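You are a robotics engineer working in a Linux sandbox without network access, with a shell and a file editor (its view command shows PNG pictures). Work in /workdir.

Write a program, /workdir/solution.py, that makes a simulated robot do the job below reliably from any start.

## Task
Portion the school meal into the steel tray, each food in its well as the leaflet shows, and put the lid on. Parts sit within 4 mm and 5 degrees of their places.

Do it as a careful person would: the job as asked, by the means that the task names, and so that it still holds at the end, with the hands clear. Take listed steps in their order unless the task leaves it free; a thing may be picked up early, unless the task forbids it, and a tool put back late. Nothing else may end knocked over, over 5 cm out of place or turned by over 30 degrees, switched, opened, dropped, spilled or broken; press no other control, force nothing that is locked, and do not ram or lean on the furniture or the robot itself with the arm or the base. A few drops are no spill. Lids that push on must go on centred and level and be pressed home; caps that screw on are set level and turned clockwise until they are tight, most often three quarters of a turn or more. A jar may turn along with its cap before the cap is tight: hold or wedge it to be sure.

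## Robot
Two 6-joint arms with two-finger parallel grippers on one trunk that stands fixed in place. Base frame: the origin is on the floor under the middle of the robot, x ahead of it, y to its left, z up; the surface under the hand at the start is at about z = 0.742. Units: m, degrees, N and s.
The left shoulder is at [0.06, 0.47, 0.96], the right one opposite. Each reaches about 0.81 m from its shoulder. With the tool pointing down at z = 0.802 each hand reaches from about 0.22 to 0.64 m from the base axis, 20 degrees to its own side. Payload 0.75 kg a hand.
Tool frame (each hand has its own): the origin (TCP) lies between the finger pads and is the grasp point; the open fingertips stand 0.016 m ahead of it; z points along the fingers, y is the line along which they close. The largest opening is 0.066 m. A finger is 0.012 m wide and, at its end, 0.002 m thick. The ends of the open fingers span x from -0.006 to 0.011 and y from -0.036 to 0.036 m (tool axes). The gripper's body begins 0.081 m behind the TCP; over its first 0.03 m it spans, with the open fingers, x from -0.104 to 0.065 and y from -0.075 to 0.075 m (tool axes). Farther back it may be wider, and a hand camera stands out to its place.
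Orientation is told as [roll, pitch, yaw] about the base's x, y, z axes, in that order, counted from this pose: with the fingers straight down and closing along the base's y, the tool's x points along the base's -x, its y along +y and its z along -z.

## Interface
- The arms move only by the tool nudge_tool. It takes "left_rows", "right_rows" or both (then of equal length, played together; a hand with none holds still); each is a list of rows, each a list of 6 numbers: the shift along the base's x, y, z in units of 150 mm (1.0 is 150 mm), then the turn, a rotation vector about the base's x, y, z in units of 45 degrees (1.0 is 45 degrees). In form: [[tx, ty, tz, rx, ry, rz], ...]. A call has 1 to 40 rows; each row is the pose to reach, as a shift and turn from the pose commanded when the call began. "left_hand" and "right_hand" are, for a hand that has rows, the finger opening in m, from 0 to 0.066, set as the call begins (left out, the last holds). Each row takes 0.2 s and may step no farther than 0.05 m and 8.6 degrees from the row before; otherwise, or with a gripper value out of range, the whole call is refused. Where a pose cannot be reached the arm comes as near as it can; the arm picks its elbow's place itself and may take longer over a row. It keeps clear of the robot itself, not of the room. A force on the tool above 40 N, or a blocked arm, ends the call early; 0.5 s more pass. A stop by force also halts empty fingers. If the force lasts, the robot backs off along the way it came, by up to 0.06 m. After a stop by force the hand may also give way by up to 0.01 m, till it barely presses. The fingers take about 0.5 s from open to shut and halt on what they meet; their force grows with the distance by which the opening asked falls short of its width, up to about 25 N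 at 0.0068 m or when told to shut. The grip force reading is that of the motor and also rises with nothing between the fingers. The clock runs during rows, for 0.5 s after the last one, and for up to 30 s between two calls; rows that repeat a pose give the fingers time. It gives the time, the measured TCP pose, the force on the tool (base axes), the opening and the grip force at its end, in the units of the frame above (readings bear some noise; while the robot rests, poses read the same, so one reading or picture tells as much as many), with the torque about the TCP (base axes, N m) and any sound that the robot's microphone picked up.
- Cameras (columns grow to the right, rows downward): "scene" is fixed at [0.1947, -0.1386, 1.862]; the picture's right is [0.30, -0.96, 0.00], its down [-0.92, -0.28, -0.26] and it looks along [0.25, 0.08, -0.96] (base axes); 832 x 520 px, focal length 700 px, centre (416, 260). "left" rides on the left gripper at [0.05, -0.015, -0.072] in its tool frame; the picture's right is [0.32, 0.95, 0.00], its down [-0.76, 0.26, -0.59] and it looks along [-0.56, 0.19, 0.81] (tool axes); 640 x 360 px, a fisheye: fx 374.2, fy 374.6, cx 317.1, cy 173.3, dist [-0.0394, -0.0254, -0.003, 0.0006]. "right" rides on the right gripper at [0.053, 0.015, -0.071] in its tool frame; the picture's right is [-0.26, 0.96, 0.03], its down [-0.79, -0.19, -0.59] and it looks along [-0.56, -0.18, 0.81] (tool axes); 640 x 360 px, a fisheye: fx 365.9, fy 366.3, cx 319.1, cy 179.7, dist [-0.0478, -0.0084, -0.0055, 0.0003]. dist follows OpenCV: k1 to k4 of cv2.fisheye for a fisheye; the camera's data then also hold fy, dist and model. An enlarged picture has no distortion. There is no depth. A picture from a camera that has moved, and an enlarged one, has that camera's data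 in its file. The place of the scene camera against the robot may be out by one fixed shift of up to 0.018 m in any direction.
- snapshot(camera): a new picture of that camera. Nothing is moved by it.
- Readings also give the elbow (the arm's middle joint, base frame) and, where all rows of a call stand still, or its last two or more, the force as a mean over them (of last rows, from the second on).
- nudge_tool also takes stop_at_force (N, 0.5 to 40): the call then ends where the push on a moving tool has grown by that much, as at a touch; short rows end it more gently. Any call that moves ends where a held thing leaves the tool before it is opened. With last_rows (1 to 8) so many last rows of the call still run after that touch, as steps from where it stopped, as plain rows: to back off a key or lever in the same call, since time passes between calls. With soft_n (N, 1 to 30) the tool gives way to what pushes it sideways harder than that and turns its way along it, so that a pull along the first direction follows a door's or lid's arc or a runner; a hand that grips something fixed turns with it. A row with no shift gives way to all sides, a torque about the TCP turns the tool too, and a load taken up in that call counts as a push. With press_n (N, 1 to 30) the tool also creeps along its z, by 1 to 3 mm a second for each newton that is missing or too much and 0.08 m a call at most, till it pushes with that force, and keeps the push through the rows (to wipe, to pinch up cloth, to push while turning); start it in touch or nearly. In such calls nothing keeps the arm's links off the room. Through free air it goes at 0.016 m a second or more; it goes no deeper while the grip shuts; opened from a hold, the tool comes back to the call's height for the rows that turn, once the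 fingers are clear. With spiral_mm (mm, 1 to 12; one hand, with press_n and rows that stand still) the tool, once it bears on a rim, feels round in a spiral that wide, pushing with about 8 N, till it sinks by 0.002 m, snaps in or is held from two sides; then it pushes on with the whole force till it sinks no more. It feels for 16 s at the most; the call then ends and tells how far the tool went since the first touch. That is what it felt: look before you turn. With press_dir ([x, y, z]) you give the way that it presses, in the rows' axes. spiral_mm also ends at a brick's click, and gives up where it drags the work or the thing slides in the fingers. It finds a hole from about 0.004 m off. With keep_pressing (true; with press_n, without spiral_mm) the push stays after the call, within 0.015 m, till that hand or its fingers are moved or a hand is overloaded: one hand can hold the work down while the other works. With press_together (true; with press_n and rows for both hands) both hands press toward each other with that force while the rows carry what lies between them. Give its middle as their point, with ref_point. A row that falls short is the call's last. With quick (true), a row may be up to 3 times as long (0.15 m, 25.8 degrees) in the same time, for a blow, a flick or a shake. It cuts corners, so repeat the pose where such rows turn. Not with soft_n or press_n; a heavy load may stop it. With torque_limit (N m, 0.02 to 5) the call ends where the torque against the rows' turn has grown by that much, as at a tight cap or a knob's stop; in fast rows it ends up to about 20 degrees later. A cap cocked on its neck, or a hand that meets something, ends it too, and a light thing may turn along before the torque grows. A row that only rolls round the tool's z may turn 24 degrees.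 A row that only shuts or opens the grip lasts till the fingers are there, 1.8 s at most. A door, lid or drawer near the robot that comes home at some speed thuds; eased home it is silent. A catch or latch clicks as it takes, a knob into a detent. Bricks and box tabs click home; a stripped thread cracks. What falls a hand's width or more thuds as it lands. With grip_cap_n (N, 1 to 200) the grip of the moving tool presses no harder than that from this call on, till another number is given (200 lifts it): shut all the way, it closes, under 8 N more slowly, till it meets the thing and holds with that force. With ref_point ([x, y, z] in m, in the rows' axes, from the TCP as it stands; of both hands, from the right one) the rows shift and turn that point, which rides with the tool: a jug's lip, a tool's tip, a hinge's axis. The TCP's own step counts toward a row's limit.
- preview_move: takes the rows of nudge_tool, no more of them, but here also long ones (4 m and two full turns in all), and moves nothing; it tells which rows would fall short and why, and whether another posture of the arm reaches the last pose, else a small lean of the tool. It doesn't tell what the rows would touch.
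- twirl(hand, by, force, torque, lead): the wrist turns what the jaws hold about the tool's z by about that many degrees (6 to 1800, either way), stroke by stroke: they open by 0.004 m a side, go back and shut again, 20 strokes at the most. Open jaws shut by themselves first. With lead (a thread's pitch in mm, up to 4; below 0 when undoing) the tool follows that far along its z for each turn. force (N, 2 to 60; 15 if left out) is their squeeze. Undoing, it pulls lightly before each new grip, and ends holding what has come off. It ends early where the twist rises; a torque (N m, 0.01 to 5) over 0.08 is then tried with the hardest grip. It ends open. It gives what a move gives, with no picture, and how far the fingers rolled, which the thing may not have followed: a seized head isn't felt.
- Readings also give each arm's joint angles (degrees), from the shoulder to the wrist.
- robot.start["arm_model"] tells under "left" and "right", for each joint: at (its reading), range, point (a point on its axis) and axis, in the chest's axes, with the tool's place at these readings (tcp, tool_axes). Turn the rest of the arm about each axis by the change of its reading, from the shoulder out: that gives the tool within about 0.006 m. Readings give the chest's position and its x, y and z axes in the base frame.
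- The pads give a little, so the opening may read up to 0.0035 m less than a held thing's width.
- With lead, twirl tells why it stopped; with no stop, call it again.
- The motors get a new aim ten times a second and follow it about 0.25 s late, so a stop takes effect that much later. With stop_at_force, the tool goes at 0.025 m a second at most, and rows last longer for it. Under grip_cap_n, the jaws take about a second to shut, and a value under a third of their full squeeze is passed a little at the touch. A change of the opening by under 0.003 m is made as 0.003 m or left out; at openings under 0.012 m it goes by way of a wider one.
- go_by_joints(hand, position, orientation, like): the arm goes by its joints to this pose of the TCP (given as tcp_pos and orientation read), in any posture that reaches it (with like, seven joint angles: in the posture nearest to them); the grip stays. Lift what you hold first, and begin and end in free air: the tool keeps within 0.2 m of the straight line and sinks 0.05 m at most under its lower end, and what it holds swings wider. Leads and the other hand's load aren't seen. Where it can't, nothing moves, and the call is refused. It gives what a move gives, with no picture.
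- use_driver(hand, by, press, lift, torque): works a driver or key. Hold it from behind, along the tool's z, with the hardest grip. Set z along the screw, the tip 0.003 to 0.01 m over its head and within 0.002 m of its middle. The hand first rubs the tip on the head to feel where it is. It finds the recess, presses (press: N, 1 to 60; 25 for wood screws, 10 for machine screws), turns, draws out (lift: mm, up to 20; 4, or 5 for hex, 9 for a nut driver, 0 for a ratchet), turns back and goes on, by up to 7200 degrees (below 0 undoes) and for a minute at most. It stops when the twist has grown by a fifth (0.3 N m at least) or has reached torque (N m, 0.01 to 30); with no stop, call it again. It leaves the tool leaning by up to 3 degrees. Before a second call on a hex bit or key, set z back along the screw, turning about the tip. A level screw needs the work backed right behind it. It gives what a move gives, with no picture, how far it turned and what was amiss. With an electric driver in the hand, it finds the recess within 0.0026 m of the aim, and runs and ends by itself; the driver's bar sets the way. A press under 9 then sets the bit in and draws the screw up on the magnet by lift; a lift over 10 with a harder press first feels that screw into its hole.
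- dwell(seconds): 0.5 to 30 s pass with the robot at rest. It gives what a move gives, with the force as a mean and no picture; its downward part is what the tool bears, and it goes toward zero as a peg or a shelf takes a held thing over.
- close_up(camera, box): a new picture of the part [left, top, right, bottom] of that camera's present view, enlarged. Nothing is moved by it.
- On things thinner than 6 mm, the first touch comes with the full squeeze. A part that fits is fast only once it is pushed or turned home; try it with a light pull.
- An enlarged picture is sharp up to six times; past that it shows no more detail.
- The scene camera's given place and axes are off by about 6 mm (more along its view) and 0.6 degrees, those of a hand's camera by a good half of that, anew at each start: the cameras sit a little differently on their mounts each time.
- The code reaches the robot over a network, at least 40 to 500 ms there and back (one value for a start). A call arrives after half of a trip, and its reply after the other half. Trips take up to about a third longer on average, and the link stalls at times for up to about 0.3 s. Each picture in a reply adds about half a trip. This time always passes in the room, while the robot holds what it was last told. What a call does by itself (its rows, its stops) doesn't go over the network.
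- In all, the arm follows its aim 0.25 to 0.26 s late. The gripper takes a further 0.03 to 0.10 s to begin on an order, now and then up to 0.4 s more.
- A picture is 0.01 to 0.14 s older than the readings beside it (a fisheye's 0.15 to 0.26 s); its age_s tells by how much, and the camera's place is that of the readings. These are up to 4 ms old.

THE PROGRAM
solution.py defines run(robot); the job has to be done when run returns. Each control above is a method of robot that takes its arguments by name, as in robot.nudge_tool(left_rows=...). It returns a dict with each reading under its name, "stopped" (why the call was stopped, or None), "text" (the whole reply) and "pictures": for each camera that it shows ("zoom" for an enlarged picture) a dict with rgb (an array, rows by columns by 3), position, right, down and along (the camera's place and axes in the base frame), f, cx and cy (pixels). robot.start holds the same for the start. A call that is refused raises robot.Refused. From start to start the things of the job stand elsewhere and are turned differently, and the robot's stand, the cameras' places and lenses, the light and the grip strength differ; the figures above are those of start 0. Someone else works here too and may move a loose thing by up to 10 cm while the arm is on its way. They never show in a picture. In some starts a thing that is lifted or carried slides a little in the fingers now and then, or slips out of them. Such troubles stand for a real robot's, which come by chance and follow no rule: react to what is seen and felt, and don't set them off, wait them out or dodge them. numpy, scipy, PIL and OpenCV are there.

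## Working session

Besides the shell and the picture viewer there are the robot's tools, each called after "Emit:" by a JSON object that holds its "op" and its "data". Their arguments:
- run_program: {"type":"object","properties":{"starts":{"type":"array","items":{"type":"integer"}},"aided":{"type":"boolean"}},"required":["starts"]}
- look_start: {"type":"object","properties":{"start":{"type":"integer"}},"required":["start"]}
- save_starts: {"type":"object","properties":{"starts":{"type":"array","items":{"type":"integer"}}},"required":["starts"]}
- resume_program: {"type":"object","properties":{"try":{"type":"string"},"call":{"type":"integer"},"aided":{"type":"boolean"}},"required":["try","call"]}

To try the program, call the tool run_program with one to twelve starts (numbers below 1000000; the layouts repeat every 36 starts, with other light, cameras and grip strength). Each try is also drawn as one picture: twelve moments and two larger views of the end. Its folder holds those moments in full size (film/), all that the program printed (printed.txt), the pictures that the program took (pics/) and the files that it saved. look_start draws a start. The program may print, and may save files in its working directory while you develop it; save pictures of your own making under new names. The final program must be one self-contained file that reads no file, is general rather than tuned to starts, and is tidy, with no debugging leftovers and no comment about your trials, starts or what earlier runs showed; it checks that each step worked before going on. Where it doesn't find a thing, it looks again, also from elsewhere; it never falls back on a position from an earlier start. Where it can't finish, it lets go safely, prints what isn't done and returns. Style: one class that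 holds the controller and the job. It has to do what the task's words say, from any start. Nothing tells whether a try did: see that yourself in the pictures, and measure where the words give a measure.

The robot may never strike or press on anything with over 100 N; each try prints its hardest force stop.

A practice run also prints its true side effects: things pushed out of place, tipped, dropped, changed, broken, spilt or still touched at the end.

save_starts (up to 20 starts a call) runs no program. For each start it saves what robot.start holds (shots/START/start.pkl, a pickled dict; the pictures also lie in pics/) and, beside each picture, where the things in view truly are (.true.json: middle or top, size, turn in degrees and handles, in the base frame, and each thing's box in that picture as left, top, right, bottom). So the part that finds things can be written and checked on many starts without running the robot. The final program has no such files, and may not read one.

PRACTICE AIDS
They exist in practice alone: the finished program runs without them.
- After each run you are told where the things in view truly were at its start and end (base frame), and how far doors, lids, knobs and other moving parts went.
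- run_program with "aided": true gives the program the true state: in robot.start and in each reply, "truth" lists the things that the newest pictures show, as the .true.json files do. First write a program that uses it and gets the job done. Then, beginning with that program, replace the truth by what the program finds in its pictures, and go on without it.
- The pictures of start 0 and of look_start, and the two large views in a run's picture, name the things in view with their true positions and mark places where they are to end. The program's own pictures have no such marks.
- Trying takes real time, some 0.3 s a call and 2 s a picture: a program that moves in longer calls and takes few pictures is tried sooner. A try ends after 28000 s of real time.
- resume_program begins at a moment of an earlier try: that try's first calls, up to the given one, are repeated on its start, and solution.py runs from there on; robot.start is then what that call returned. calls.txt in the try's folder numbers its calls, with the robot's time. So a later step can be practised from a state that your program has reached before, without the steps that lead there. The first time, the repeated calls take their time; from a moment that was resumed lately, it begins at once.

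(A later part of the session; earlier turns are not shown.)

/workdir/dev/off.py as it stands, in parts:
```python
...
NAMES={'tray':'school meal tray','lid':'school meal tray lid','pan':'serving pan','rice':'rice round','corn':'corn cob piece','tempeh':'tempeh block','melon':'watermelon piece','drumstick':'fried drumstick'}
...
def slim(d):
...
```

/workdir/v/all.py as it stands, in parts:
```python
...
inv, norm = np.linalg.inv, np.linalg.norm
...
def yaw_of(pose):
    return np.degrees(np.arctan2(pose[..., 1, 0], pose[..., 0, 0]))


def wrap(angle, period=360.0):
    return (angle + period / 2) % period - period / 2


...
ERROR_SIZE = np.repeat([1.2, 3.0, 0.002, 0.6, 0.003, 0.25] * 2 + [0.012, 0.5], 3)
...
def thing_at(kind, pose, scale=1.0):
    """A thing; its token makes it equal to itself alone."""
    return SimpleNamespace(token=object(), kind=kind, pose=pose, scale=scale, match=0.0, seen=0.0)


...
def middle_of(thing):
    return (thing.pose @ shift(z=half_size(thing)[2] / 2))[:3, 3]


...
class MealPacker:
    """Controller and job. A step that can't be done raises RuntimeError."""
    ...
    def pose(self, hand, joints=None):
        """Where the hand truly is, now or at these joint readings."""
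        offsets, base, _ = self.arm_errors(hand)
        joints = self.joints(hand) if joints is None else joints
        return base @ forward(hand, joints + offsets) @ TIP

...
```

```bash
cd /workdir && cat src/f_slide.py src/g_lid.py src/h_run.py
```

```text
    # ------------------------------------------------------------------ sliding tray and pan

    def slide_paths(self, vessel, yaws, *ignored):
        """Staying put and all clear ways along which a vessel can slide, as rows of poses.

        The tray may pass under the lid's overhang, and keeps out of the pan's home."""
        self.chart(vessel, self.lid, *self.foods, *ignored)
        blocked = (grown(self.charts[-1], 3) > self.ground.min()).astype(np.uint8)
        if vessel is self.tray:
            blocked[grown(self.ground, 28) > self.ground.min()] = 1
            paint(blocked, underside(thing_at('pan', self.pan_home, self.pan.scale), 1.03), 1)
        on_the_way, rim = blocked.copy(), rim_of(vessel)
        paint(blocked, underside(self.lid, 1.06), 1)
        paint(on_the_way, underside(self.lid, 0.9), 1)
        paint(on_the_way, underside(vessel, 1.03), 0)
        paths, share = [[[vessel.pose] * 8]], np.linspace(0.125, 1, 8)
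        for yaw, late in product(yaws, (1, 3)):
            x, y = grid(SLIDES, SLIDES)
            ends = shift(x, y) @ vessel.pose @ turn('z', yaw)
            clear = (self.table_top[cells(carry(ends, 0.7 * rim))].all(1)
                     & ~blocked[cells(carry(ends, rim))].any(1))
            ways = (shift(np.outer(x[clear], share), np.outer(y[clear], share)) @ vessel.pose
                    @ turn('z', yaw * share ** late))
            paths.append(ways[~on_the_way[cells(carry(ways, rim))].any((1, 2))])
        return np.concatenate(paths)

    def slide_costs(self, vessel, paths):
        """The cost of each path by its length, its turn and how far it ends over the table's edge."""
        change = inv(vessel.pose) @ paths[:, -1]
        borne = self.table_top[cells(carry(paths[:, -1], 0.9 * rim_of(vessel)))].mean(1)
        return 150 * norm(change[:, :3, 3], axis=1) + 0.2 * np.abs(yaw_of(change)) + 100 * (1 - borne)

    def slide_grip(self, vessel, path):
        """Cost, hand and grip of the best way to draw a vessel along a path."""
        grips, cost = vessel_grips(vessel)
        move, arm = difference(vessel.pose, path[-1]), (vessel.pose @ grips - vessel.pose)[:, :3, 3]
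        heading = move[:3] / (norm(move[:3]) + 0.01)
        cost = (cost + 300 * norm(np.cross(arm, heading)[:, 2:], axis=1)
                + 5 * abs(move[5]) * norm(arm[:, :2], axis=1) + 150 * np.maximum(-arm @ heading, 0))
        self.chart(vessel)
        ways = []
        for hand in HANDS:
            poses = np.array([vessel.pose, path[3], path[-1]])[:, None] @ grips
            steady = np.abs(np.diff(self.joints_for(hand, poses), axis=0)).max((0, 2)) < 120
            total = np.where(steady, cost + self.effort(hand, poses, 0.035).max(0), np.inf)
            ways.append((total.min(), hand, grips[total.argmin()]))
        return min(ways, key=lambda way: way[0])

    def slide(self, vessel, path):
        cost, hand, grip = self.slide_grip(vessel, path)
        self.say('slide', vessel.kind, hand, cost, difference(vessel.pose, path[-1]), grip[:3, 3]) #DEV
        if not np.isfinite(cost):
            raise RuntimeError(f'no hold was found on the {vessel.kind}')
        self.chart()
        self.park(OTHER[hand])
        self.travel(hand, vessel.pose @ grip, opening=0.035)
        self.confirm(vessel, [self.look('scene', middle_of(vessel), 0.21), self.picture(hand)])
        self.settle(hand, vessel.pose @ grip, 0.002)
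        self.set_fingers(hand, 0, hold=4, grip_cap_n=200)
        self.say('pinch', self.gap(hand), self.reading[hand + '_contact_force']) #DEV
        if not 0.001 < self.gap(hand) < 0.025:
            raise RuntimeError(f'the {vessel.kind} is not between the fingers')
        self.glide(hand, *path @ grip, step=0.008)
        self.say('slid', self.gap(hand), self.reading[hand + '_contact_force']) #DEV
        self.set_fingers(hand, 0.035)
        self.glide(hand, shift(z=0.05) @ self.pose(hand))
        self.relocate(vessel, path[-1])
        self.refind('left' if vessel is self.pan else 'right', vessel)

    def reach_costs(self, food, things, moves):
        """For each hand, the least cost of gripping a food among things, after each move of them all."""
        grips, widths, cost = food_grips(food)
        chart, hands = relief(self.ground.min(), things), (food.pose @ grips).reshape(-1, 4, 4)
        cost = np.repeat(cost, grips.shape[1]) + crowding(
            [grown(chart, margin) for margin in MARGINS], hands, np.repeat(widths + 0.005, grips.shape[1]))
        wrists = carry(moves, wrist_of(hands[cost < 70]))
        return [np.min(stretch(hand, wrists, 0.006) + cost[cost < 70], 1, initial=300) for hand in HANDS]

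    def serving_costs(self, poses, courses):
        """For each pose of the tray, the cost to the right hand of putting these courses in."""
        meal = [thing_at(kind, self.place_of(i), self.tray.scale) for i, (kind, *_) in enumerate(MENU)]
        return sum(self.reach_costs(meal[i], [self.tray] + meal[:i], poses @ inv(self.tray.pose))[1]
                   for i in courses)

    def fetching_costs(self, poses, wanted=()):
        """For each pose of the pan, the cost of getting its food to the right hand."""
        pan = self.pan
        spots = carry(poses, 0.7 * rim_of(pan))
        left, right = (norm((spots - SHOULDER[hand])[..., :2], axis=2) for hand in HANDS)
        relay = 12 + (np.maximum(np.maximum(left, right).min(1) - 0.585, 0) / 0.009) ** 2
        foods, total = [food for food in self.foods if lies_in(food, pan)], np.zeros(len(poses))
        for food in foods:
            left, right = self.reach_costs(food, [pan] + [f for f in foods if f is not food],
                                           poses @ inv(pan.pose))
            total += np.minimum(right, 0.5 * left + relay) * (1 / len(wanted) if food in wanted else 0.3)
        return total

    def improve(self, vessel, paths, costs, further_cost, count=30):
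        """Slides a vessel along the best of these paths, unless that is to stay; tells whether it did.

        further_cost rates things as they stand, and is asked for the most promising places."""
        home, ways = vessel.pose, []
        costs = costs + self.slide_costs(vessel, paths) + 15 * (np.arange(len(paths)) > 0)
        while len(ways) < count and costs.min() < cheapest(ways).cost - 10:
            i = costs.argmin() if ways else 0
            cost = costs[i] + (0.5 * self.slide_grip(vessel, paths[i])[0] if i else 0)
            if cost < cheapest(ways).cost:
                self.relocate(vessel, paths[i, -1])
                cost += min(further_cost(), 500)
                self.relocate(vessel, home)
            ways.append(SimpleNamespace(cost=cost, path=paths[i]))
            change = inv(paths[i, -1]) @ paths[:, -1]
            alike = (norm(change[:, :3, 3], axis=1) < 0.025) & (np.abs(yaw_of(change)) < 11)
            costs[alike if i else 0] = np.inf
        self.say('improve', vessel.kind, len(paths), len(ways), ways[0].cost, cheapest(ways).cost) #DEV
        if cheapest(ways) is not ways[0]:
            self.slide(vessel, cheapest(ways).path)
        return cheapest(ways) is not ways[0]

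    def place_tray(self):
        """Moves the tray if it is ill placed for filling, for the pan to come within reach, or for
        the lid; tells whether it did."""
        tray = self.tray
        pans = self.slide_paths(self.pan, PAN_TURNS, tray)
        fetching = self.fetching_costs(pans[:, -1]) + self.slide_costs(self.pan, pans)
        rims = carry(pans[:, -1], rim_of(self.pan))

        def further_cost():
            apart = np.any(np.abs(carry(inv(tray.pose), rims)[..., :2]) > half_size(tray)[:2] + 0.016, 2)
            return np.min(fetching[apart.all(1)], initial=fetching[0]) - fetching.min() + self.lid_cost()
        paths = self.slide_paths(tray, TRAY_TURNS)
        served = sum(lies_in(food, tray) for food in self.foods)
        costs = self.serving_costs(paths[:, -1], range(served, len(MENU))) + np.zeros(len(paths))
        has_room = np.any(np.abs(paths[1:, -1] - tray.pose).max((1, 2)) < 1e-6)
        costs[0] += -10 if has_room or served else 75
        return self.improve(tray, paths, costs, further_cost, 40)

    # ------------------------------------------------------------------------------- the lid

    def seats(self):
        """The two poses in which the lid sits on the tray."""
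        return self.tray.pose @ level(0, 0, (RIM - SKIRT) * self.tray.scale, np.array([0, 180]))

    def lid_ways(self):
        """The ways in which the right hand can take the lid and put it on, cheapest first."""
        grips = lid_grips(self.lid)
        taking = self.lid.pose @ np.array([[taking_lid(g, p) for p in TAKING] for g in grips])
        leaving = np.array([[leaving_lid(g, p) for p in LEAVING] for g in grips])
        self.chart(self.lid)
        paint(self.skyline, underside(self.lid, 1.12), int(1000 * body(self.lid)[:, 2].max()))
        costs = [self.sequence_costs(taking, flipped) for flipped in (False, True)]
        for chart in self.charts:
            paint(chart, underside(self.lid, 0.85), int(1000 * (self.lid.pose[2, 3] + SKIRT)))
            paint(chart, underside(self.tray, 1.08), int(self.ground.min()))
        ways = []
        for flipped, seat in product((False, True), self.seats()):
            take, leave = costs[flipped], self.sequence_costs(seat @ leaving, flipped)
            for i in np.flatnonzero(np.isfinite(take.min(1) + leave.min(1))):
                first, last = taking[i, take[i].argmin(), -1], seat @ leaving[i, leave[i].argmin(), 0]
                held = thing_at('lid', inv(holding_lid(grips[i])), 1.06 * self.lid.scale)
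                first = shift(z=0.04) @ first
                joints = self.joints_for('right', self.raised(np.array([first] + between(first, last, 8)), held), flipped)
                turning = np.abs(np.diff(joints, axis=0)).max()
                if in_range(joints).all() and turning < 36:
                    ways.append(SimpleNamespace(
                        cost=grips[i].cost + take[i].min() + leave[i].min() + turning / 4, grip=grips[i],
                        seat=seat, flipped=flipped, taking=TAKING[take[i].argmin()],
                        leaving=LEAVING[leave[i].argmin()]))
        return sorted(ways, key=lambda way: way.cost)

    def lid_cost(self):
        """How hard it is to put the lid on, given that its stand may bar some of the ways."""
        return np.mean(([way.cost for way in self.lid_ways()] + [200] * 8)[:8])

    def sequence_costs(self, poses, flipped):
        """The cost of each sequence of poses, by grip and pitch."""
        joints = self.joints_for('right', np.concatenate([poses, shift(z=0.05) @ poses], 2), flipped)
        steady = ((np.abs(np.diff(joints, axis=2)).max((2, 3)) < 60) & in_range(joints).all(2)
                  & (np.abs(joints[..., 4]).min(2) > 14))
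        exact, lower = (self.effort('right', shift(z=-sag) @ poses, WIDE, flipped).max(2) for sag in (0, 0.009))
        return np.where(steady, np.clip(lower, exact, exact + 50) + [0, 6, 22], np.inf)

    def way_under_lid(self, views):
        """Looks under the lid till it finds a place that its stand leaves free; the hand waits there."""
        plan_middle = [*self.lid.pose[:2, 3], self.tray.pose[2, 3]]
        strip = np.transpose(grid(np.linspace(0, BITE + 0.012, 15), np.linspace(-0.02, 0.02, 11), [0]))
        ways, views, last = self.lid_ways(), [without(view, [self.lid]) for view in views], None
        if not ways:
            raise RuntimeError('the lid is out of reach')
        for _ in range(8):
            plan = plan_view(views, plan_middle, (0.2, 0.2), 0.002)
            bare = np.max([np.where(trust > 0, likeness(rgb, 'table') > 0.5, -1)
                           for rgb, trust in plan.layers], 0)
            for way in ways:
                points = carry(self.lid.pose @ way.grip.edge @ turn('z', way.grip.heading), strip)
                under = bare[tuple(((points - plan.points[0, 0])[:, :2] / plan.cell).astype(int).T)]
                way.risk = 300 * np.mean(under == 0) + 30 * np.mean(under < 0)
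            way = min(ways, key=lambda way: way.cost + way.risk - 5 * (way is last))
            self.say('under', way.cost, way.risk, last and last.risk, way.grip.edge[:2, 3], way.grip.heading, way.grip.roll, way.flipped, way.taking, way.leaving) #DEV
            if way is last:
                return way
            before = self.lid.pose @ taking_lid(way.grip, way.taking)[0]
            self.chart()
            self.travel('right', before, flipped=way.flipped, opening=WIDE)
            self.settle('right', before, 0.002)
            self.say('before', difference(before, self.pose('right'))) #DEV
            views.append(without(self.picture('right'), [self.lid]))
            last = way
        raise RuntimeError('no free place was found under the lid')

    def see_held_lid(self):
        """Sees by the scene camera how the lid lies in the hand."""
        held = self.held['right']
        lid = thing_at('lid', self.pose('right') @ held.pose, held.scale)
        view = self.look('scene', middle_of(lid), 0.21)
        for reach in (0.015, 0.04):
            seen = fit(lid, [view], np.array([0.3, 0.3, 0.1, 60, 60, 140, 0]) * reach, reach)
            self.note(lid, seen, view) #DEV
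            if (seen.match > 0.52 or seen.seen < 0.15) and self.gap('right') > 0.002:
                held.pose = inv(self.pose('right')) @ seen.pose
                return
        raise RuntimeError('the lid has slipped')

    def carry_lid(self, goal):
        """Moves the hand that holds the lid straight on, till it is above a pose."""
        poses = np.array([self.pose('right')] + between(self.pose('right'), goal, 24))
        self.glide('right', *self.raised(poses, self.held['right']), step=0.02, hold=3)

    def fetch_lid(self, way):
        """Takes the lid and leans it on the tray's far rim; if that fails, it goes back on its stand."""
        before, under, bearing = self.lid.pose @ taking_lid(way.grip, way.taking)
        self.confirm(self.lid)
        self.glide('right', under, step=0.008)
        self.glide('right', bearing, step=0.005)
        self.set_fingers('right', 0, hold=7, grip_cap_n=7)
        self.set_fingers('right', 0, grip_cap_n=200)
        self.say('shut', self.gap('right'), self.reading['right_grip_force'], difference(bearing, self.pose('right'))) #DEV
        held = self.held['right'] = thing_at('lid', inv(holding_lid(way.grip)), self.lid.scale)
        goal = shift(*OVERSHOOT * (way.seat @ way.grip.edge)[:3, 0]) @ way.seat @ hinged(way.grip, way.leaving)
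        try:
            self.glide('right', shift(z=0.04) @ bearing, step=0.006, hold=2)
            self.see_held_lid()
            self.confirm(self.tray)
            self.carry_lid(goal @ inv(held.pose))
            for _ in range(2):
                self.see_held_lid()
                self.settle('right', shift(z=0.024) @ goal @ inv(held.pose), 0.0015, 3)
            self.glide('right', goal @ inv(held.pose), step=0.004)
        except RuntimeError:
            if self.gap('right') > 0.002:
                self.carry_lid(shift(z=0.04) @ bearing)
                self.glide('right', bearing, step=0.006)
                self.held['right'] = None
                self.set_fingers('right', WIDE)
                self.glide('right', under, before, step=0.006)
            raise

    def lower_lid(self, way):
        """Draws the lid back till its skirt hooks on the far rim, and lets it down off the finger."""
        _, lowered, at_rim, clear = way.seat @ leaving_lid(way.grip, way.leaving)
        outward = -(way.seat @ way.grip.edge)[:3, 0]
        paint(self.ground, underside(self.lid, 0.9), int(1000 * (self.lid.pose[2, 3] + SKIRT)))
        self.lid.pose, self.held['right'] = way.seat, None
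        self.chart()
        self.peek('down') #DEV
        self.glide('right', shift(*(OVERSHOOT + 0.008) * outward) @ self.pose('right'), step=0.003)
        self.peek('hooked') #DEV
        self.set_fingers('right', 0.02)
        self.set_fingers('right', WIDE)
        self.settle('right', lowered, 0.002, 2, step=0.004)
        self.peek('low') #DEV
        self.glide('right', at_rim, step=0.004)
        self.peek('rim') #DEV
        for further in (0, 0.025, 0.05):
            self.glide('right', shift(*further * outward) @ clear, step=0.004, hold=2)
            seen = fit(self.lid, [self.look('scene', middle_of(self.lid), 0.23)],
                       (0.02, 0.02, 0.002, 0, 0, 3, 0), 0.05)
            self.note(self.lid, seen, None) #DEV
            self.lid.pose = seen.pose
            if (seen.pose - way.seat)[:3, 3] @ outward < further + 0.022:
                break
        self.peek('out') #DEV
        self.chart()

    def point_at(self, points):
        """Brings the shut right hand over the first of these points; gives its handiest poses at them."""
        yaw, lean = grid(np.arange(0, 360, 15), np.arange(-42, 43, 6))
        poses = shift(*points.T)[:, None] @ turn('z', yaw) @ TOOL_DOWN @ turn('y', lean)
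        cost = self.effort('right', shift(z=0.016) @ poses[0], 0) + (lean / 6) ** 2
        if not np.isfinite(cost.min()):
            raise RuntimeError('the hand does not reach the lid')
        poses = poses[:, cost.argmin()]
        self.travel('right', poses[0], opening=0, grip_cap_n=200)
        self.settle('right', shift(z=0.022) @ poses[0], 0.002)
        return poses

    def press_on(self, point, force):
        """Presses straight down on the lid with about this force; tells how far it stands proud."""
        pose, = self.point_at(point[None])
        self.glide('right', pose, step=0.004)
        joints = self.joints('right')
        levers = (self.pose('right', joints + np.eye(6)) - self.pose('right'))[:, 2, 3] / np.radians(1)
        resting = joints + joint_lag(joints)[0] + self.bias['right']
        aims = forward('right', resting - np.outer(np.linspace(0, force, 5), GIVE * levers))
        self.say('touch', difference(pose, self.pose('right'))) #DEV
        self.send('right', aims, hold=2)
        height = carry(self.pose('right'), hand_points(0))[:, 2].min()
        self.say('proud', height - point[2], difference(pose, self.pose('right')), self.reading['right_contact_force']) #DEV
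        self.send('right', aims[::-1])
        self.glide('right', shift(z=0.03) @ self.pose('right'), step=0.006)
        self.peek('off') #DEV
        return height - point[2]

    def push_lid(self, side):
        """Pushes the lid in a little from one side, given in its own axes."""
        edge = side * (half_size(self.lid) + [[0.024], [-0.004]]) - [0, 0, 0.002]
        start, end = self.point_at(carry(self.lid.pose, edge))
        self.glide('right', start, end, step=0.004)
        self.glide('right', shift(z=0.04) @ start)
        self.peek('pushed') #DEV

    def press_lid(self):
        """Feels at its corners whether the lid sits level, and presses it home. A lid that rides on
        the rim is lowest on the side that overhangs, and is pushed in from there."""
        corners = np.array([[1, 1, 0], [-1, 1, 0], [-1, -1, 0], [1, -1, 0]])
        half = half_size(self.lid)
        for _ in range(5):
            self.refind('right', self.lid)
            if not lies_in(self.lid, self.tray):
                raise RuntimeError('the lid is not on the tray')
            self.lid.pose[2, 3] = self.seats()[0, 2, 3]
            self.peek('press') #DEV
            self.relocate(self.tray, shift(*(self.lid.pose - self.tray.pose)[:2, 3]) @ self.tray.pose)
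            spots = carry(self.lid.pose, corners * (half - 0.04) + [0, 0, half[2]])
            proud = np.array([self.press_on(spot, 11) for spot in spots])
            sides = (proud + np.roll(proud, 1)) / 2
            if np.abs(sides).max() < 0.004 and np.ptp(sides) < 0.0022:
                self.press_on(spots.mean(0), 25)
                self.peek('home') #DEV
                return
            self.push_lid((corners + np.roll(corners, 1, 0))[sides.argmin()] / 2)
        raise RuntimeError('the lid does not sit on the tray')

    # ------------------------------------------------------------------------------- the job

    def set_up(self):
        views = self.calibrate()
        self.find_vessels(views)
        near = [view for view in views + self.inspect('right', middle_of(self.tray), 0.23)
                if view.camera != 'scene']
        tray = fit(self.tray, steep_views(near, self.tray), (0.004, 0.004, 0.006, 0, 0, 1, 0.02), 0.006,
                   [self.lid])
        self.find_vessels(views, tray.pose[2, 3])
        self.say('tray', tray.pose[2, 3], tray.scale, tray.match, self.true(tray)['size'][1] / 0.285 if self.true(tray) else 0) #DEV
        self.tray = tray
        self.pan_home = self.pan.pose

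    def serve(self, course):
        """Brings one food to its place, and sets it again while it lies there too inexactly."""
        kind, limits, allowance = MENU[course][0], [0.9, 0.6, 0.64, 0.7, 0.8, 0.9], np.zeros(2)
        for _ in range(14):
            place = self.place_of(course)
            taken = [self.place_of(other) for other in range(len(MENU)) if other != course]
            wanted = [food for food in self.foods if food.kind == kind
                      and all(misfit(food, pose) > 1.4 for pose in taken)]
            wanted = [food for food in wanted if norm((food.pose - place)[:3, 3]) < 0.04] or wanted
            if any(misfit(food, place) < limits[0] for food in wanted):
                return
            if len(limits) == 1:
                break
            way = self.find_way(wanted, course)
            if way:
                way.goal, again = shift(*allowance) @ way.goal, lies_in(way.food, self.tray)
                self.transfer(way)
                if lies_in(self.foods[-1], self.tray):
                    limits.pop(0)
                    miss = (self.place_of(course) - self.foods[-1].pose)[:2, 3]
                    allowance = np.clip(allowance + 0.4 * again * miss, -0.0015, 0.0015)
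        raise RuntimeError(f'the {kind} does not lie in its place')

    def find_way(self, wanted, course):
        """The next transfer toward serving one of these foods; None if a vessel was moved instead."""
        def best_move():
            return cheapest([self.plan_move(food, self.place_of(course)) for food in wanted])
        way = best_move()
        if way.cost > 2 * AWKWARD and fallen(wanted[0]):
            way = cheapest([way, self.plan_turning(wanted[0], self.place_of(course))])
            if np.isfinite(way.cost):
                return way
        if way.cost > AWKWARD:
            paths = self.slide_paths(self.pan, PAN_TURNS)
            if self.improve(self.pan, paths, self.fetching_costs(paths[:, -1], wanted),
                            lambda: best_move().cost, 12):
                return self.find_in_pan()
            way = cheapest([way, self.plan_room(wanted, self.place_of(course))])
        if way.cost > 2 * AWKWARD:
            paths = self.slide_paths(self.tray, TRAY_TURNS)
            if self.improve(self.tray, paths, self.serving_costs(paths[:, -1], [course]),
                            lambda: best_move().cost):
                return None
        if not np.isfinite(way.cost):
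            raise RuntimeError(f'no way was found to serve the {MENU[course][0]}')
        return way

    def portion(self):
        self.survey()
        for _ in range(3):
            if not self.place_tray():
                break
        for course in range(len(MENU)):
            self.serve(course)
        self.survey()
        for course in range(len(MENU)):
            self.serve(course)

    def return_pan(self):
        for _ in range(3):
            if misfit(self.pan, self.pan_home) < 5 and abs(yaw_of(inv(self.pan.pose) @ self.pan_home)) < 18:
                return
            self.refind('left', self.pan)
            self.slide(self.pan, np.array(between(self.pan.pose, self.pan_home, 8)))
        raise RuntimeError('the pan is not back in its place')

    def cover(self):
        views = self.refind('right', self.lid)
        if not lies_in(self.lid, self.tray):
            self.refind('right', self.tray)
            if self.lid_cost() > 2 * AWKWARD:
                self.improve(self.tray, self.slide_paths(self.tray, TRAY_TURNS), 0, self.lid_cost)
            way = self.way_under_lid(views)
            self.fetch_lid(way)
            self.lower_lid(way)
        self.press_lid()

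    def withdraw(self):
        """Sets down what is still held, lets go, and takes both hands away from the work."""
        for hand in HANDS:
            held, self.held[hand] = self.held[hand], None
            if held and self.gap(hand) > 0.002:
                points = carry(self.pose(hand), np.r_[body(held), hand_points(self.gap(hand))])
                room = np.min(points[:, 2] - self.charts[MARGINS.index(0)][cells(points)] / 1000)
                self.glide(hand, shift(z=-max(room, 0)) @ self.pose(hand))
            if self.skyline is not None and not self.parked(hand):
                self.set_fingers(hand, max(self.gap(hand) + 0.008, 0.035))
                self.park(hand)
                self.jump(hand, self.parking[hand])

    def persist(self, step, tries):
        """Does a step, beginning it anew after any trouble; tells whether it got done."""
        for _ in range(tries):
            try:
                self.withdraw()
                step()
                return True
            except (RuntimeError, ValueError, IndexError, cv2.error, self.robot.Refused) as trouble:
                print(f'Trouble: {trouble}')
                self.mishaps.append(self.errand)
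        return False

    def run(self):
        ready = self.persist(self.set_up, 3)
        portioned = ready and self.persist(self.portion, 12)
        tidy = not ready or self.persist(self.return_pan, 3)
        covered = portioned and self.persist(self.cover, 6)
        clear = self.persist(self.withdraw, 3)
        steps = {'portioning the food': portioned, 'putting the pan back': tidy,
                 'putting the lid on': covered, 'clearing the hands': clear}
        undone = [name for name, done in steps.items() if not done]
        print('Not done: ' + ', '.join(undone) if undone else 'The meal is packed.')
```

```bash
cd /workdir && cat dev/x0.py dev/x5.py dev/x4.py dev/rec.py dev/off.py dev/sub.py dev/score.py; cat s.sh
```

```text
class Base(MealPacker):
    NAMES={'tray':'school meal tray','lid':'school meal tray lid','pan':'serving pan','rice':'rice round','corn':'corn cob piece','tempeh':'tempeh block','melon':'watermelon piece','drumstick':'fried drumstick'}
    YAW0={'tray':90,'lid':90,'pan':90,'melon':90}
    tally=[];extra=[];G=None;out=None
    def say(s,*a):
        f=lambda x:(np.round(x*[1e3,1e3,1e3,1,1,1],1).tolist() if x.shape==(6,) else x.round(4).tolist()) if isinstance(x,np.ndarray) else round(float(x),4) if isinstance(x,(float,np.floating)) else x
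        s.out=s.out or open('say.txt','w');print(len(s.robot.log)-1,*map(f,a),file=s.out,flush=True)
    def true(s,t):
        for e in s.robot.log[::-1]:
            if e[0] in('close_up','snapshot','start'):
                c=[x for x in e[2].get('truth',[]) if x['name']==s.NAMES[t.kind]]
                return min(c,key=lambda x:norm(x['centre']-middle_of(t))) if c else None
    def tpose(s,t):
        x=s.true(t)
        return None if x is None else level(*x['centre'],x['yaw']+s.YAW0.get(t.kind,0))@shift(z=-half_size(t)[2]/2)
    def note(s,guess,seen,view):
        s.extra.append((len(s.robot.log)-1,dict(vars(guess)),dict(vars(seen))))
        p=s.tpose(guess);e='-'
        if p is not None:
            if guess.kind=='tray' and view is None:s.G=shift(*(seen.pose-p)[:3,3])
            e=difference(seen.pose,p if s.G is None else s.G@p);e[5]=wrap(yaw_of(p)-yaw_of(seen.pose),PERIOD[guess.kind])*(PERIOD[guess.kind]>15);e[3:5]=s.true(guess)['tilt'],0
        s.say('  see',guess.kind,'m%.2f s%.2f'%(seen.match,seen.seen),difference(guess.pose,seen.pose),'err',e)
    def peek(s,tag):
        if 'truth' not in s.robot.start:return
        s.look('scene',middle_of(s.tray),.24);l,t=s.tpose(s.lid),s.tpose(s.tray)
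        if l is None or t is None:return
        rel=difference(np.eye(4),inv(t)@l);rel[5]=wrap(rel[5],180);rel[3]=s.true(s.lid)['tilt']
        s.say(tag,rel,'tray',difference(s.tray.pose,s.G@t))
    def survey(s):
        s.say('survey');super().survey()
        if not hasattr(s,'saved'):s.saved=1;_pk.dump({k:v for k,v in vars(s).items() if k not in('robot','charts','skyline','extra','out')},open('world.pkl','wb'))
    def persist(s,step,tries):
        def f():
            try:step()
            except Exception as e:s.say('TROUBLE',repr(e),[(x.name,x.lineno) for x in _tb.extract_tb(e.__traceback__)][1:]);raise
        return super().persist(f,tries)

class Dev(Base):pass

class Dev(Base):
    def serve(s,c):pass

import pickle as _pk, traceback as _tb
LIMIT=globals().get('LIMIT',1150)
class Rec:
    def __init__(s,robot):
        s._r=robot;s.start=robot.start;s.Refused=robot.Refused;s.log=[('start',{},s._pack(robot.start))];s.last=robot.start;s.truth=robot.start.get('truth',[])
    def _pack(s,r):
        r=dict(r);r['pictures']={k:dict(c,rgb=cv2.imencode('.png',np.asarray(c['rgb']))[1]) for k,c in r.get('pictures',{}).items()};return r
    def __getattr__(s,n):
        def f(**kw):
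            if len(s.log)>LIMIT:raise SystemError('call limit')
            try:r=getattr(s._r,n)(**kw)
            except s.Refused as e:
                s.log.append((n,kw,str(e)));print('REFUSED',len(s.log)-1,n,e);raise
            s.log.append((n,kw,s._pack(r)));s.last=r
            if r.get('stopped'):print('STOP',len(s.log)-1,r['stopped'])
            return r
        return f
def run(robot):
    rec=Rec(robot);m=Dev(rec)
    try:m.run()
    except Exception:print(_tb.format_exc()[-700:])
    finally:_pk.dump(dict(log=rec.log,errors=m.errors,extra=m.extra,tally=m.tally),open('log.pkl','wb'))
def thing(r,name,k=0):
    t=[x for x in r['truth'] if x['name']==name]
    return t[k] if len(t)>k else None
"""offline helpers: load(run dir) -> (packer with calibration, views, log)"""
import sys,glob,pickle,time,os
os.chdir('/workdir')
exec(compile(''.join(open(f).read() for f in sorted(glob.glob('src/*.py'))),'/workdir/v/all.py','exec'))
open('v/all.py','w').write(''.join(open(f).read() for f in sorted(glob.glob('src/*.py'))))
np.set_printoptions(precision=2,suppress=True,linewidth=170)
def unpack(r):return dict(r,pictures={k:dict(c,rgb=cv2.imdecode(c['rgb'],1)) for k,c in r['pictures'].items()})
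class Fake:
    Refused=KeyError
    def close_up(s,**kw):return s.next
def load(d,pick=None):
    D=pickle.load(open(d+'/log.pkl','rb'));L=D['log'];f=Fake();f.start=unpack(L[0][2]);m=MealPacker(f);m.say=m.note=lambda *a:None;m.errors=D['errors'];V=[];m.extra=D.get('extra')
    for i,(n,kw,r) in enumerate(L):
        if isinstance(r,str):continue
        if 'left_tcp_pos' in r:m.reading=r
        if n=='close_up' and (pick is None or pick(i,len(V))):
            f.next=unpack(r);v=m.picture(kw['camera'],(0,0.1),1);v.call=i;v.truth=r.get('truth');V.append(v)
    m.balance_colours(V[:24])
    return m,[m.develop(v) for v in V],L
def truths(L,name):
    for n,kw,r in L:
        t=[x for x in (r.get('truth',[]) if not isinstance(r,str) else []) if x['name']==name]
        if t:return t
def show(ims,cols,H=None,f='v/a.png'):
    out=[]
    for i in ims:
        i=np.clip(i,0,255).astype(np.uint8);i=cv2.cvtColor(i,cv2.COLOR_GRAY2BGR if i.ndim==2 else cv2.COLOR_RGB2BGR)
        out.append(cv2.resize(i,(i.shape[1]*H//i.shape[0],H),interpolation=cv2.INTER_AREA) if H else i)
    rows=[np.hstack(out[i:i+cols]) for i in range(0,len(out),cols)];W=max(r.shape[1] for r in rows)
    cv2.imwrite(f,np.vstack([np.pad(r,((0,0),(0,W-r.shape[1]),(0,0))) for r in rows]))
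def dots(im,uv,col=(255,0,255),r=1):
    for p in np.clip(np.reshape(uv,(-1,2)),-99,9999):cv2.circle(im,(int(round(p[0]*8)),int(round(p[1]*8))),int(r*8),col,-1,cv2.LINE_AA,3)
    return im
if os.path.exists('v/a.png'):os.remove('v/a.png')

NAMES={'tray':'school meal tray','lid':'school meal tray lid','pan':'serving pan','rice':'rice round','corn':'corn cob piece','tempeh':'tempeh block','melon':'watermelon piece','drumstick':'fried drumstick'}
YAW0={'tray':90,'lid':90,'pan':90,'melon':90}
def true_pose(kind,t):return level(*t['centre'][:2],t['foot_top_z'][0],t['yaw']+YAW0.get(kind,0))
def draw(v,things,im=None,col=(255,0,255)):
    im=np.ascontiguousarray(np.clip(v.rgb,0,255).astype(np.uint8)) if im is None else im
    for t in things:dots(im,project(v,carry(t.pose,outline(v,t,0.004)[0]*t.scale)),col,.7)
    return im
def crop(v,p,r,n=300,things=()):
    z=p-v.pose[:3,3];d=norm(z);z=z/d;x=np.cross(v.pose[:3,1],z);x/=norm(x);y=np.cross(z,x)
    X,Y=np.meshgrid(np.linspace(-r,r,n),np.linspace(-r,r,n));im=v.rgb.clip(0,255).astype(np.uint8)
    im=np.ascontiguousarray(sample(im,project(v,p+X[...,None]*x+Y[...,None]*y)))
    P=np.eye(4);P[:3]=np.c_[x,y,z,v.pose[:3,3]];w=SimpleNamespace(pose=P,centre=np.full(2,n/2-.5),focal=d*n/2/r)
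    for t,c in zip(things,[(255,0,255),(0,255,255),(255,255,0)]*5):draw(w,[t],im,c)
    return im
def loadx(d):
    m,V,L=load(d);C={v.call:v for v in V}
    return m,C,L,[(c,SimpleNamespace(**a),SimpleNamespace(**b)) for c,a,b in m.extra]
def replay(L):
    """per nudge: (call, hand, commanded joint path, measured joints, kw, reading)"""
    m=MealPacker.__new__(MealPacker);m.reading=L[0][2];aim={h:m.read_tcp(h) for h in HANDS};o=[]
    for i,(n,kw,r) in enumerate(L):
        if isinstance(r,str) or n not in('nudge_tool','go_by_joints'):continue
        m.reading=r
        if n=='go_by_joints':aim[kw['hand']]=frame(kw['position'],Rotation.from_euler('xyz',kw['orientation'],degrees=True))@TOOL_DOWN;continue
        h='left' if 'left_rows' in kw else 'right';P=np.array([displaced(aim[h],np.array(x)*np.repeat([.15,45],3)) for x in kw[h+'_rows']]);aim[h]=P[-1]
        o.append((i,h,inverse(h,P,m.flipped(h)),m.joints(h),kw,r))
        if r['stopped']:aim[h]=m.read_tcp(h)
    return o
def slim(d):
    f=d+'/slim.pkl'
    if not os.path.exists(f):
        D=pickle.load(open(d+'/log.pkl','rb'))
        for e in D['log']:
            if not isinstance(e[2],str):
                for c in e[2]['pictures'].values():c['rgb']=None
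        pickle.dump(D,open(f,'wb'))
    return pickle.load(open(f,'rb'))
def lazy(d):
    """(m, L, X, view(call)) without decoding all pictures"""
    D=pickle.load(open(d+'/log.pkl','rb'));L=D['log']
    f=Fake();f.start=unpack(L[0][2]);m=MealPacker(f);m.say=m.note=lambda *a:None;m.errors=D['errors']
    X=[(c,SimpleNamespace(**a),SimpleNamespace(**b)) for c,a,b in D.get('extra') or []]
    def view(i):
        m.reading=next(e[2] for e in L[i::-1] if not isinstance(e[2],str) and 'left_tcp_pos' in e[2])
        f.next=unpack(L[i][2]);v=m.picture(L[i][1]['camera'],(0,0.1),1);v.call=i;v.truth=L[i][2].get('truth');return v
    m.pics=[i for i,e in enumerate(L) if e[0]=='close_up']
    if len(m.errors)!=len(ERROR_SIZE):
        m.errors=0*ERROR_SIZE
        if not os.path.exists(d+'/err.npy'):m.solve_errors([view(i) for i in m.pics[:24]]);np.save(d+'/err.npy',m.errors)
        m.errors=np.load(d+'/err.npy')
    m.balance_colours([view(i) for i in m.pics[:24]])
    return m,L,X,view
def tthing(v,kind,sc):
    return [thing_at(kind,level(*x['centre'],x['yaw']+YAW0.get(kind,0))@shift(z=-half_size(thing_at(kind,np.eye(4),sc))[2]/2),sc) for x in v.truth if x['name']==NAMES[kind]]
def sub(f,a,b):
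    f='/workdir/'+(f if '.' in f else 'src/'+f+'.py');s=open(f).read();assert s.count(a)==1,(f,s.count(a),a);open(f,'w').write(s.replace(a,b))
def cut(f,a,b,new):
    """replace from a up to (not including) b"""
    f='/workdir/'+(f if '.' in f else 'src/'+f+'.py');s=open(f).read();assert s.count(a)==1,(f,s.count(a),a);i=s.index(a);j=s.index(b,i+1) if b else len(s);open(f,'w').write(s[:i]+new+s[j:])
"""score.py runs...: last true food errors (aided logs);  score.py - : lines 'name tx ty tyaw; r x y; ...; l x y dz yaw' (mm) on stdin"""
from off import *
def err(T,sc,k,x,y,yaw):
    r=inv(T)@level(x,y,0,yaw+YAW0.get(k,0))
    e=min((1e3*r[:2,3]-sc*np.array([a,b]) for kk,a,b,z in MENU if kk==k),key=norm) if k!='lid' else 1e3*r[:2,3]
    return e,wrap(yaw_of(r),PERIOD[k])*(PERIOD[k]>15)
def line(E):return ' '.join('%s%.1f%s'%(k[0],norm(e),'/%.0f'%abs(a) if PERIOD[k]>15 else '') for k,e,a in E)
ALL=[]
if sys.argv[1]=='-':
    K={k[0]:k for k in list(COLOUR)+['lid']}
    for l in sys.stdin:
        p=[x.split() for x in l.split(';')];t=list(map(float,p[0][1:]));T=level(t[0]/1e3,t[1]/1e3,0,t[2]+90)
        d=sorted(glob.glob('runs/*_start'+p[0][0]))[-1]
        sc=pickle.load(open(d+'/world.pkl','rb'))['tray'].scale if os.path.exists(d+'/world.pkl') else [x for g in glob.glob('shots/%s/pics/*.true.json'%p[0][0]) for x in __import__('json').load(open(g))['things'] if x['name']==NAMES['tray']][0]['size'][1]/.285
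        print(p[0][0],'sc%.3f'%sc,line([(K[q[0]],*err(T,sc,K[q[0]],float(q[1])/1e3,float(q[2])/1e3,float((q+[0])[3]))) for q in p[1:]]))
else:
  for d in sys.argv[1:]:
    R={}
    for n,kw,r in slim(d)['log']:
        if isinstance(r,str):continue
        t=[x for x in r['truth'] if x['name']==NAMES['tray']]
        if not t:continue
        T=true_pose('tray',t[0]);sc=t[0]['size'][1]/.285
        for k in list(COLOUR)+['lid']:
            c=[x for x in r['truth'] if x['name']==NAMES[k]]
            if len(c)==max(1,sum(kk==k for kk,*_ in MENU)):R[k]=[(k,*err(T,sc,k,*x['centre'][:2],x['yaw'])) for x in c]
    E=sum(R.values(),[]);ALL+=E;print(d[5:],line(E))
  for k in COLOUR:
    A=np.array([[*e,a] for kk,e,a in ALL if kk==k and norm(e)<10]);print(k,len(A),A.mean(0).round(1),A.std(0).round(1))
#!/bin/sh
# compact view of say.txt: s.sh run from to [pattern]
awk -v a=$2 -v b=$3 '$1>=a&&$1<=b' /workdir/runs/$1/say.txt | grep -E "${4:-.}" | sed -E 's/, / /g; s/-?0\.0\b/0/g; s/\.0\b//g; s/ +see//; s/ 0 0 0\]/]/g' | cut -c1-170
```

```bash
cd /workdir && for r in 042_start299 042_start35 042_start12 042_start400 042_start2 042_start27; do echo "-- $r"; n=$(grep -n " under " runs/$r/say.txt | head -1 | cut -d: -f1); tail -n +$n runs/$r/say.txt | grep -E "see lid|shut|hooked|out|TROUBLE|home" | head -12 | sed -E 's/, / /g; s/-?0\.0\b/0/g; s/\.0\b//g; s/ +see//' | cut -c1-130; done; cat dev/t80.py
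```

```text
-- 042_start299
793 lid m0.55 s0.96 [1.2 -3.7 -1 0 0 0.4] err [-1.1 4.8 -0.1 0 0 -0.6]
797 shut 0.0087 33 [-0.5 0.6 -2 -0.2 0.3 0.3]
799 lid m0.72 s0.82 [1.7 -6.8 1.1 1.9 -0.1 -1.5] err [-0.7 7.4 -0.1 11 0 0.7]
802 lid m0.88 s0.84 [-0.9 0.1 -1.1 -0.9 0.6 0.7] err [-2.3 7.4 -1.3 18 0 0.2]
805 lid m0.91 s0.84 [-0.2 -2.3 -1 -0.6 0.5 -0.8] err [-2.4 9.3 -0.9 17 0 0.5]
810 hooked [10.9 2.4 77.4 15 0 1] tray [0 0 0 0 0 0.6]
818 lid m0.61 s1.00 [-3.8 -12.8 1.3 0 0 -0.8] err [-6.2 12.8 1.3 2 0 1.5]
819 out [2.4 9.7 41.4 2 0 0] tray [0 0 0 0 0 0.6]
830 lid m0.82 s2.85 [-3.8 12.3 5.9 0 0 0.7] err [-2.5 0.6 -4.6 2 0 0.7]
873 lid m0.84 s2.76 [13.3 4.4 3.3 0 0 -0.7] err [0.2 1.2 -2.7 0 0 0.4]
912 home [2.5 -2.6 39.4 0 0 0] tray [-1.8 -1.8 0 0 0 -0.4]
-- 042_start35
548 lid m0.88 s0.75 [-1.9 -1.5 1.8 0 0 0] err [0.4 1.2 -2.8 0 0 -0.2]
552 shut 0.0091 16.4 [-1.2 1.1 -0.1 0.2 0.1 0]
554 lid m0.91 s0.63 [-0.5 -1.3 0.7 1.3 -1 -1.2] err [-0.3 1.1 -1.7 11 0 -0.3]
557 lid m0.80 s0.72 [1.9 1.9 0.2 -0.6 0.2 -1.3] err [2 -3.5 -2.4 24 0 -0.6]
561 lid m0.83 s0.73 [0 -0.2 -0.1 -0.1 0.1 -0.1] err [2.1 -3.1 -1.8 23 0 -0.1]
567 hooked [-4.3 -8.4 77.3 22 0 0] tray [-5 -1 0 0 0 -0.4]
576 lid m0.56 s0.88 [4.7 -1.3 1.5 0 0 -0.9] err [-0.7 -6.7 4.4 2 0 0.6]
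577 out [-6.2 -9.6 44.3 2 0 0] tray [-5 -1 0 0 0 -0.4]
588 lid m0.75 s2.98 [-2 -5 4.9 0 0 1.1] err [1.3 -1.7 -0.5 2 0 -0.5]
632 lid m0.93 s2.85 [-16.6 2.1 3.3 0 0 -1.1] err [-0.1 -0.8 -0.4 1 0 -0.3]
676 lid m0.87 s2.85 [1.8 6.3 1.8 0 0 0.1] err [0.1 -0.1 -0.9 0 0 -0.4]
714 home [1.9 1.2 39.3 0 0 0] tray [1.1 -3.1 0 0 0 -1.4]
-- 042_start12
660 lid m0.95 s0.79 [0.4 0.2 0.1 0 0 0.1] err [3.7 0 -1 0 0 0.7]
664 shut 0.0096 21.2 [0.4 -1.2 -1.7 -0.1 0.1 0.1]
666 lid m0.99 s0.69 [-0.4 0.9 -0.6 -0.9 0.4 1.8] err [4.5 3.4 -4.8 12 0 1.2]
669 lid m0.78 s0.56 [-0.7 -1.2 -0.3 0.7 0.5 0.7] err [1.9 5.6 -4.8 18 0 0.3]
672 lid m0.75 s0.56 [0.4 0.4 -0.2 -0.2 0.1 0] err [0.8 4.9 -4.3 19 0 0]
677 hooked [-2.4 -8.7 71.1 17 0 0] tray [0 0 0 0 0 0.2]
685 lid m0.46 s0.53 [-3.8 29.7 0.3 0 0 -0.6] err [3.8 -27.7 0.3 0 0 0.8]
686 out [-0.3 -2 41.1 0 0 0] tray [0 0 0 0 0 0.2]
695 lid m0.80 s2.84 [3.1 -28.7 2 0 0 0.7] err [0.7 1 -1.7 0 0 0.1]
737 home [-1.3 -1.8 41.1 0 0 0] tray [0.7 -1 0 0 0 0.2]
-- 042_start400
765 lid m0.98 s0.88 [-0.4 -0.1 -0.2 0 0 -0.1] err [-0.4 -1.1 -0.2 0 0 0.1]
769 shut 0.009 28.8 [0 2.1 2.2 0.3 -0.3 0.2]
771 lid m0.96 s0.86 [-0.1 -2.8 0.8 1.2 -1.6 0.1] err [0.5 -0.4 0.4 11 0 -0.5]
774 lid m0.74 s0.24 [-9.4 -0.3 -0.3 0.5 0.4 0.8] err [8.6 2.9 0 20 0 -0.5]
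778 lid m0.78 s0.25 [0 0 0 0 0 0.3] err [8.7 2.7 0.7 20 0 -0.7]
784 hooked [8 -9.2 88.4 19 0 0] tray [0 -3 0 0 0 -0.4]
792 lid m0.89 s0.28 [7.9 2.1 0 0 0 -0.4] err [0.1 -4.1 3.5 2 0 0.1]
793 out [-1 -8 42.4 2 0 0] tray [0 -3 0 0 0 -0.4]
801 lid m0.71 s2.82 [-0.9 -4.4 5 0 0 -0.1] err [1 0.3 -1.5 2 0 0.2]
847 lid m0.82 s2.71 [-11.9 -3.5 2 0 0 -0.1] err [-0.1 -0.3 -0.4 0 0 0.3]
886 home [-1.5 2.4 40.4 0 0 0] tray [1.9 2.7 0 0 0 -0.4]
-- 042_start2
602 lid m0.80 s1.00 [1.5 -0.7 -0.1 0 0 0] err [-4.4 -1.9 -1 0 0 -0.6]
606 shut 0.0085 21.6 [0 -0.5 -1.1 0.4 0 -0.3]
608 lid m0.37 s0.89 [1.3 -4.2 0.7 0.9 0.3 -1.1] err [-2.7 2 1.6 10 0 1.1]
608 lid m0.52 s0.89 [5.6 -4.8 0.6 2 -0.7 -0.9] err [-6.9 2.5 1.7 10 0 0.9]
611 lid m0.40 s0.88 [-0.2 -3.7 -0.1 0.3 0.3 2.1] err [-6.5 5.2 0.4 18 0 -1.2]
611 lid m0.40 s0.88 [0 -5.5 -2.5 0.5 1.3 0.8] err [-6.6 7 2.9 18 0 -0.1]
615 TROUBLE RuntimeError('the lid has slipped') [('cover' 1901) ('fetch_lid' 1716) ('see_held_lid' 1692)]
630 lid m0.72 s3.00 [-0.1 0.6 0 0 0 1.3] err [-2.8 -2.2 -1.1 0 0 -0.9]
645 lid m0.81 s1.00 [1.2 -0.6 -0.2 0 0 0] err [-3.9 -1.6 -0.9 0 0 -0.9]
649 shut 0.009 12.3 [0.1 0.9 0.2 0.2 0 0]
651 lid m0.40 s0.88 [0.2 -4.8 0.5 0.8 0.5 -2] err [-1.9 1.4 1.7 11 0 0.6]
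651 lid m0.58 s0.89 [6 -6.4 0.1 1.5 -1 -1.6] err [-7.7 3.1 2.2 11 0 0.3]
-- 042_start27
700 lid m0.95 s0.96 [-0.6 -0.3 0.4 0 0 -0.1] err [-0.7 0.6 -3.4 0 0 0.4]
704 shut 0.009 32.8 [0.1 1.5 -0.9 0.4 -0.1 0.2]
706 lid m0.88 s0.84 [-0.1 -2.3 0.7 1.2 -1.1 -0.8] err [0.8 0.7 -2 11 0 -0.3]
709 lid m0.80 s0.82 [2.7 -0.8 -0.3 -0.9 -1.1 -2.3] err [4.1 -1.6 -2.6 21 0 0.1]
713 lid m0.83 s0.80 [-0.2 -0.5 -0.1 0 -0.1 -0.2] err [4.4 -1 -1.9 20 0 0.9]
719 hooked [-7 1.9 83.6 18 0 0] tray [-2 -3 0 0 0 0.6]
728 lid m0.86 s0.89 [-0.2 5.9 0.1 0 0 -0.7] err [1.2 -5.9 3.2 1 0 0.3]
729 out [-4.2 0.3 42.6 1 0 -1] tray [-2 -3 0 0 0 0.6]
737 lid m0.78 s2.90 [0.8 -6.7 5 0 0 0.7] err [0.4 0.8 -1.7 1 0 -0.4]
781 lid m0.77 s2.88 [-8.3 -11.7 2.5 0 0 0.9] err [-0.2 0.5 -2.2 0 0 -0.2]
819 home [2.3 2 39.6 0 0 0] tray [-0.2 3.5 0 0 0 0.6]
from off import *
for d in sys.argv[1:]:
    m,L,X,view=lazy(d);o=[]
    V=[view(i) for i in m.pics[:24]];M=m.match_features(V);e=np.abs(m.ray_misses(V,M));sc=M[:,0]<4
    for kind in('tray','pan','lid'):
        c,a,b=[x for x in X if x[2].kind==kind][0];vs=[view(i) for i in m.pics if i<=c][-3:]
        F=lambda vs:fit(fit(b,vs,(.006,.006,0,0,0,1,0),.015),vs,(.004,.004,0,0,0,1,0),.005)
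        h,s=F(vs[:2]),F(vs[2:]);o.append('%s %.1f (%.1f) m%.2f'%(kind,1e3*norm((h.pose-s.pose)[:3,3]),1e3*norm((h.pose-b.pose)[:3,3]),s.match))
    print(d[5:],V[0].pose[:3,3],'scene matches',sc.sum(),(sc&(e<.002)).sum(),'hand',(~sc&(e<.002)).sum(),*o,flush=True)
```

```bash
cd /workdir/dev && cat > t83.py <<'E'
from off import *
for d in sys.argv[1:]:
    if not os.path.exists(d+'/log.pkl') and not os.path.exists(d+'/slim.pkl'):continue
    D=slim(d);L=D['log'];X=[(c,SimpleNamespace(**a),SimpleNamespace(**b)) for c,a,b in D['extra']]
    m=MealPacker.__new__(MealPacker);m.errors=D['errors']
    if len(m.errors)!=len(ERROR_SIZE):continue
    H=[x for x in X if x[1].kind=='lid' and x[1].pose[2,2]<0.998]
    if len(H)<3:continue
    def hand(c):
        m.reading=next(e[2] for e in L[c::-1] if not isinstance(e[2],str) and 'left_tcp_pos' in e[2]);return m.pose('right')
    def tr(c,k):
        t=[x for x in L[c][2]['truth'] if x['name']==NAMES[k]];return t[0] if t else None
    c0,g0,_=H[0];nom=inv(hand(c0))@g0.pose
    ct,_,tray=[x for x in X if x[1].kind=='tray' and x[0]<c0 and x[2].seen>1.5][-1]
    t=tr(ct,'tray');G=middle_of(tray)-t['centre']
    calls=sorted({x[0] for x in H})[:3];c,g,s=[x for x in H if x[0]==calls[-1 if calls[-1]-calls[0]<15 else 1]][-1]
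    t=tr(c,'lid')
    if not t:continue
    n=thing_at('lid',hand(c)@nom,g.scale);eye=np.array(L[0][2]['pictures']['scene']['position'])-middle_of(n)
    e=lambda q:np.r_[1e3*(t['centre']+G-middle_of(q))[:2],wrap(t['yaw']+90-yaw_of(q.pose),180)].round(1)
    print(d[5:].ljust(13),'steep %.2f facing %.2f'%(eye[2]/norm(eye),eye@n.pose[:3,2]/norm(eye)),'m%.2f s%.2f'%(s.match,s.seen),'nom %.1f %.1f'%(norm(e(n)[:2]),e(n)[2]),'fit %.1f %.1f'%(norm(e(s)[:2]),e(s)[2]),flush=True)
E
cd /workdir && ls -d runs/03[3-9]* runs/04* | wc -l; cd dev; python t83.py $(cd ..; ls -d runs/03[3-9]* runs/04*) | sort -k3
```

```text
28
042_start299  steep 0.44 facing 0.70 m0.91 s0.84 nom 1.3 -0.5 fit 7.3 0.5
042_start35   steep 0.53 facing 0.34 m0.83 s0.73 nom 2.0 -2.9 fit 3.0 -0.1
042_start2    steep 0.57 facing 0.78 m0.40 s0.88 nom 1.5 0.2 fit 7.7 -0.1
042_start27   steep 0.58 facing 0.34 m0.83 s0.80 nom 7.2 -3.1 fit 4.0 0.9
042_start400  steep 0.68 facing 0.38 m0.78 s0.25 nom 2.7 0.6 fit 9.4 -0.7
042_start12   steep 0.74 facing 0.51 m0.75 s0.56 nom 2.4 2.4 fit 2.6 -0.0
040_start318  steep 0.92 facing 0.92 m0.87 s0.89 nom 1.3 -2.4 fit 0.2 -0.1
038_start237  steep 0.93 facing 0.77 m0.67 s0.91 nom 6.3 2.6 fit 4.1 -0.8
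039_start302  steep 0.94 facing 0.82 m0.73 s0.95 nom 4.1 0.4 fit 1.2 0.5
038_start220  steep 0.95 facing 0.96 m0.91 s0.96 nom 2.0 -0.2 fit 1.3 -0.4
039_start305  steep 0.96 facing 0.83 m0.93 s0.96 nom 0.3 0.5 fit 1.7 -0.4
039_start297  steep 0.97 facing 0.86 m0.88 s0.96 nom 2.0 1.1 fit 1.5 0.9
040_start316  steep 0.97 facing 0.88 m0.88 s0.96 nom 1.7 -1.2 fit 1.0 -0.8
039_start290  steep 0.97 facing 0.91 m0.68 s0.96 nom 3.7 2.8 fit 2.0 0.1
039_start314  steep 0.98 facing 0.87 m0.86 s0.87 nom 4.4 1.9 fit 0.6 1.2
040_start301  steep 0.98 facing 0.89 m0.88 s0.96 nom 3.2 -0.0 fit 1.8 0.2
039_start295  steep 0.98 facing 0.93 m0.97 s0.96 nom 2.9 1.9 fit 0.5 -0.3
040_start303  steep 0.99 facing 0.90 m0.89 s0.96 nom 2.9 -1.1 fit 0.8 -0.3
```

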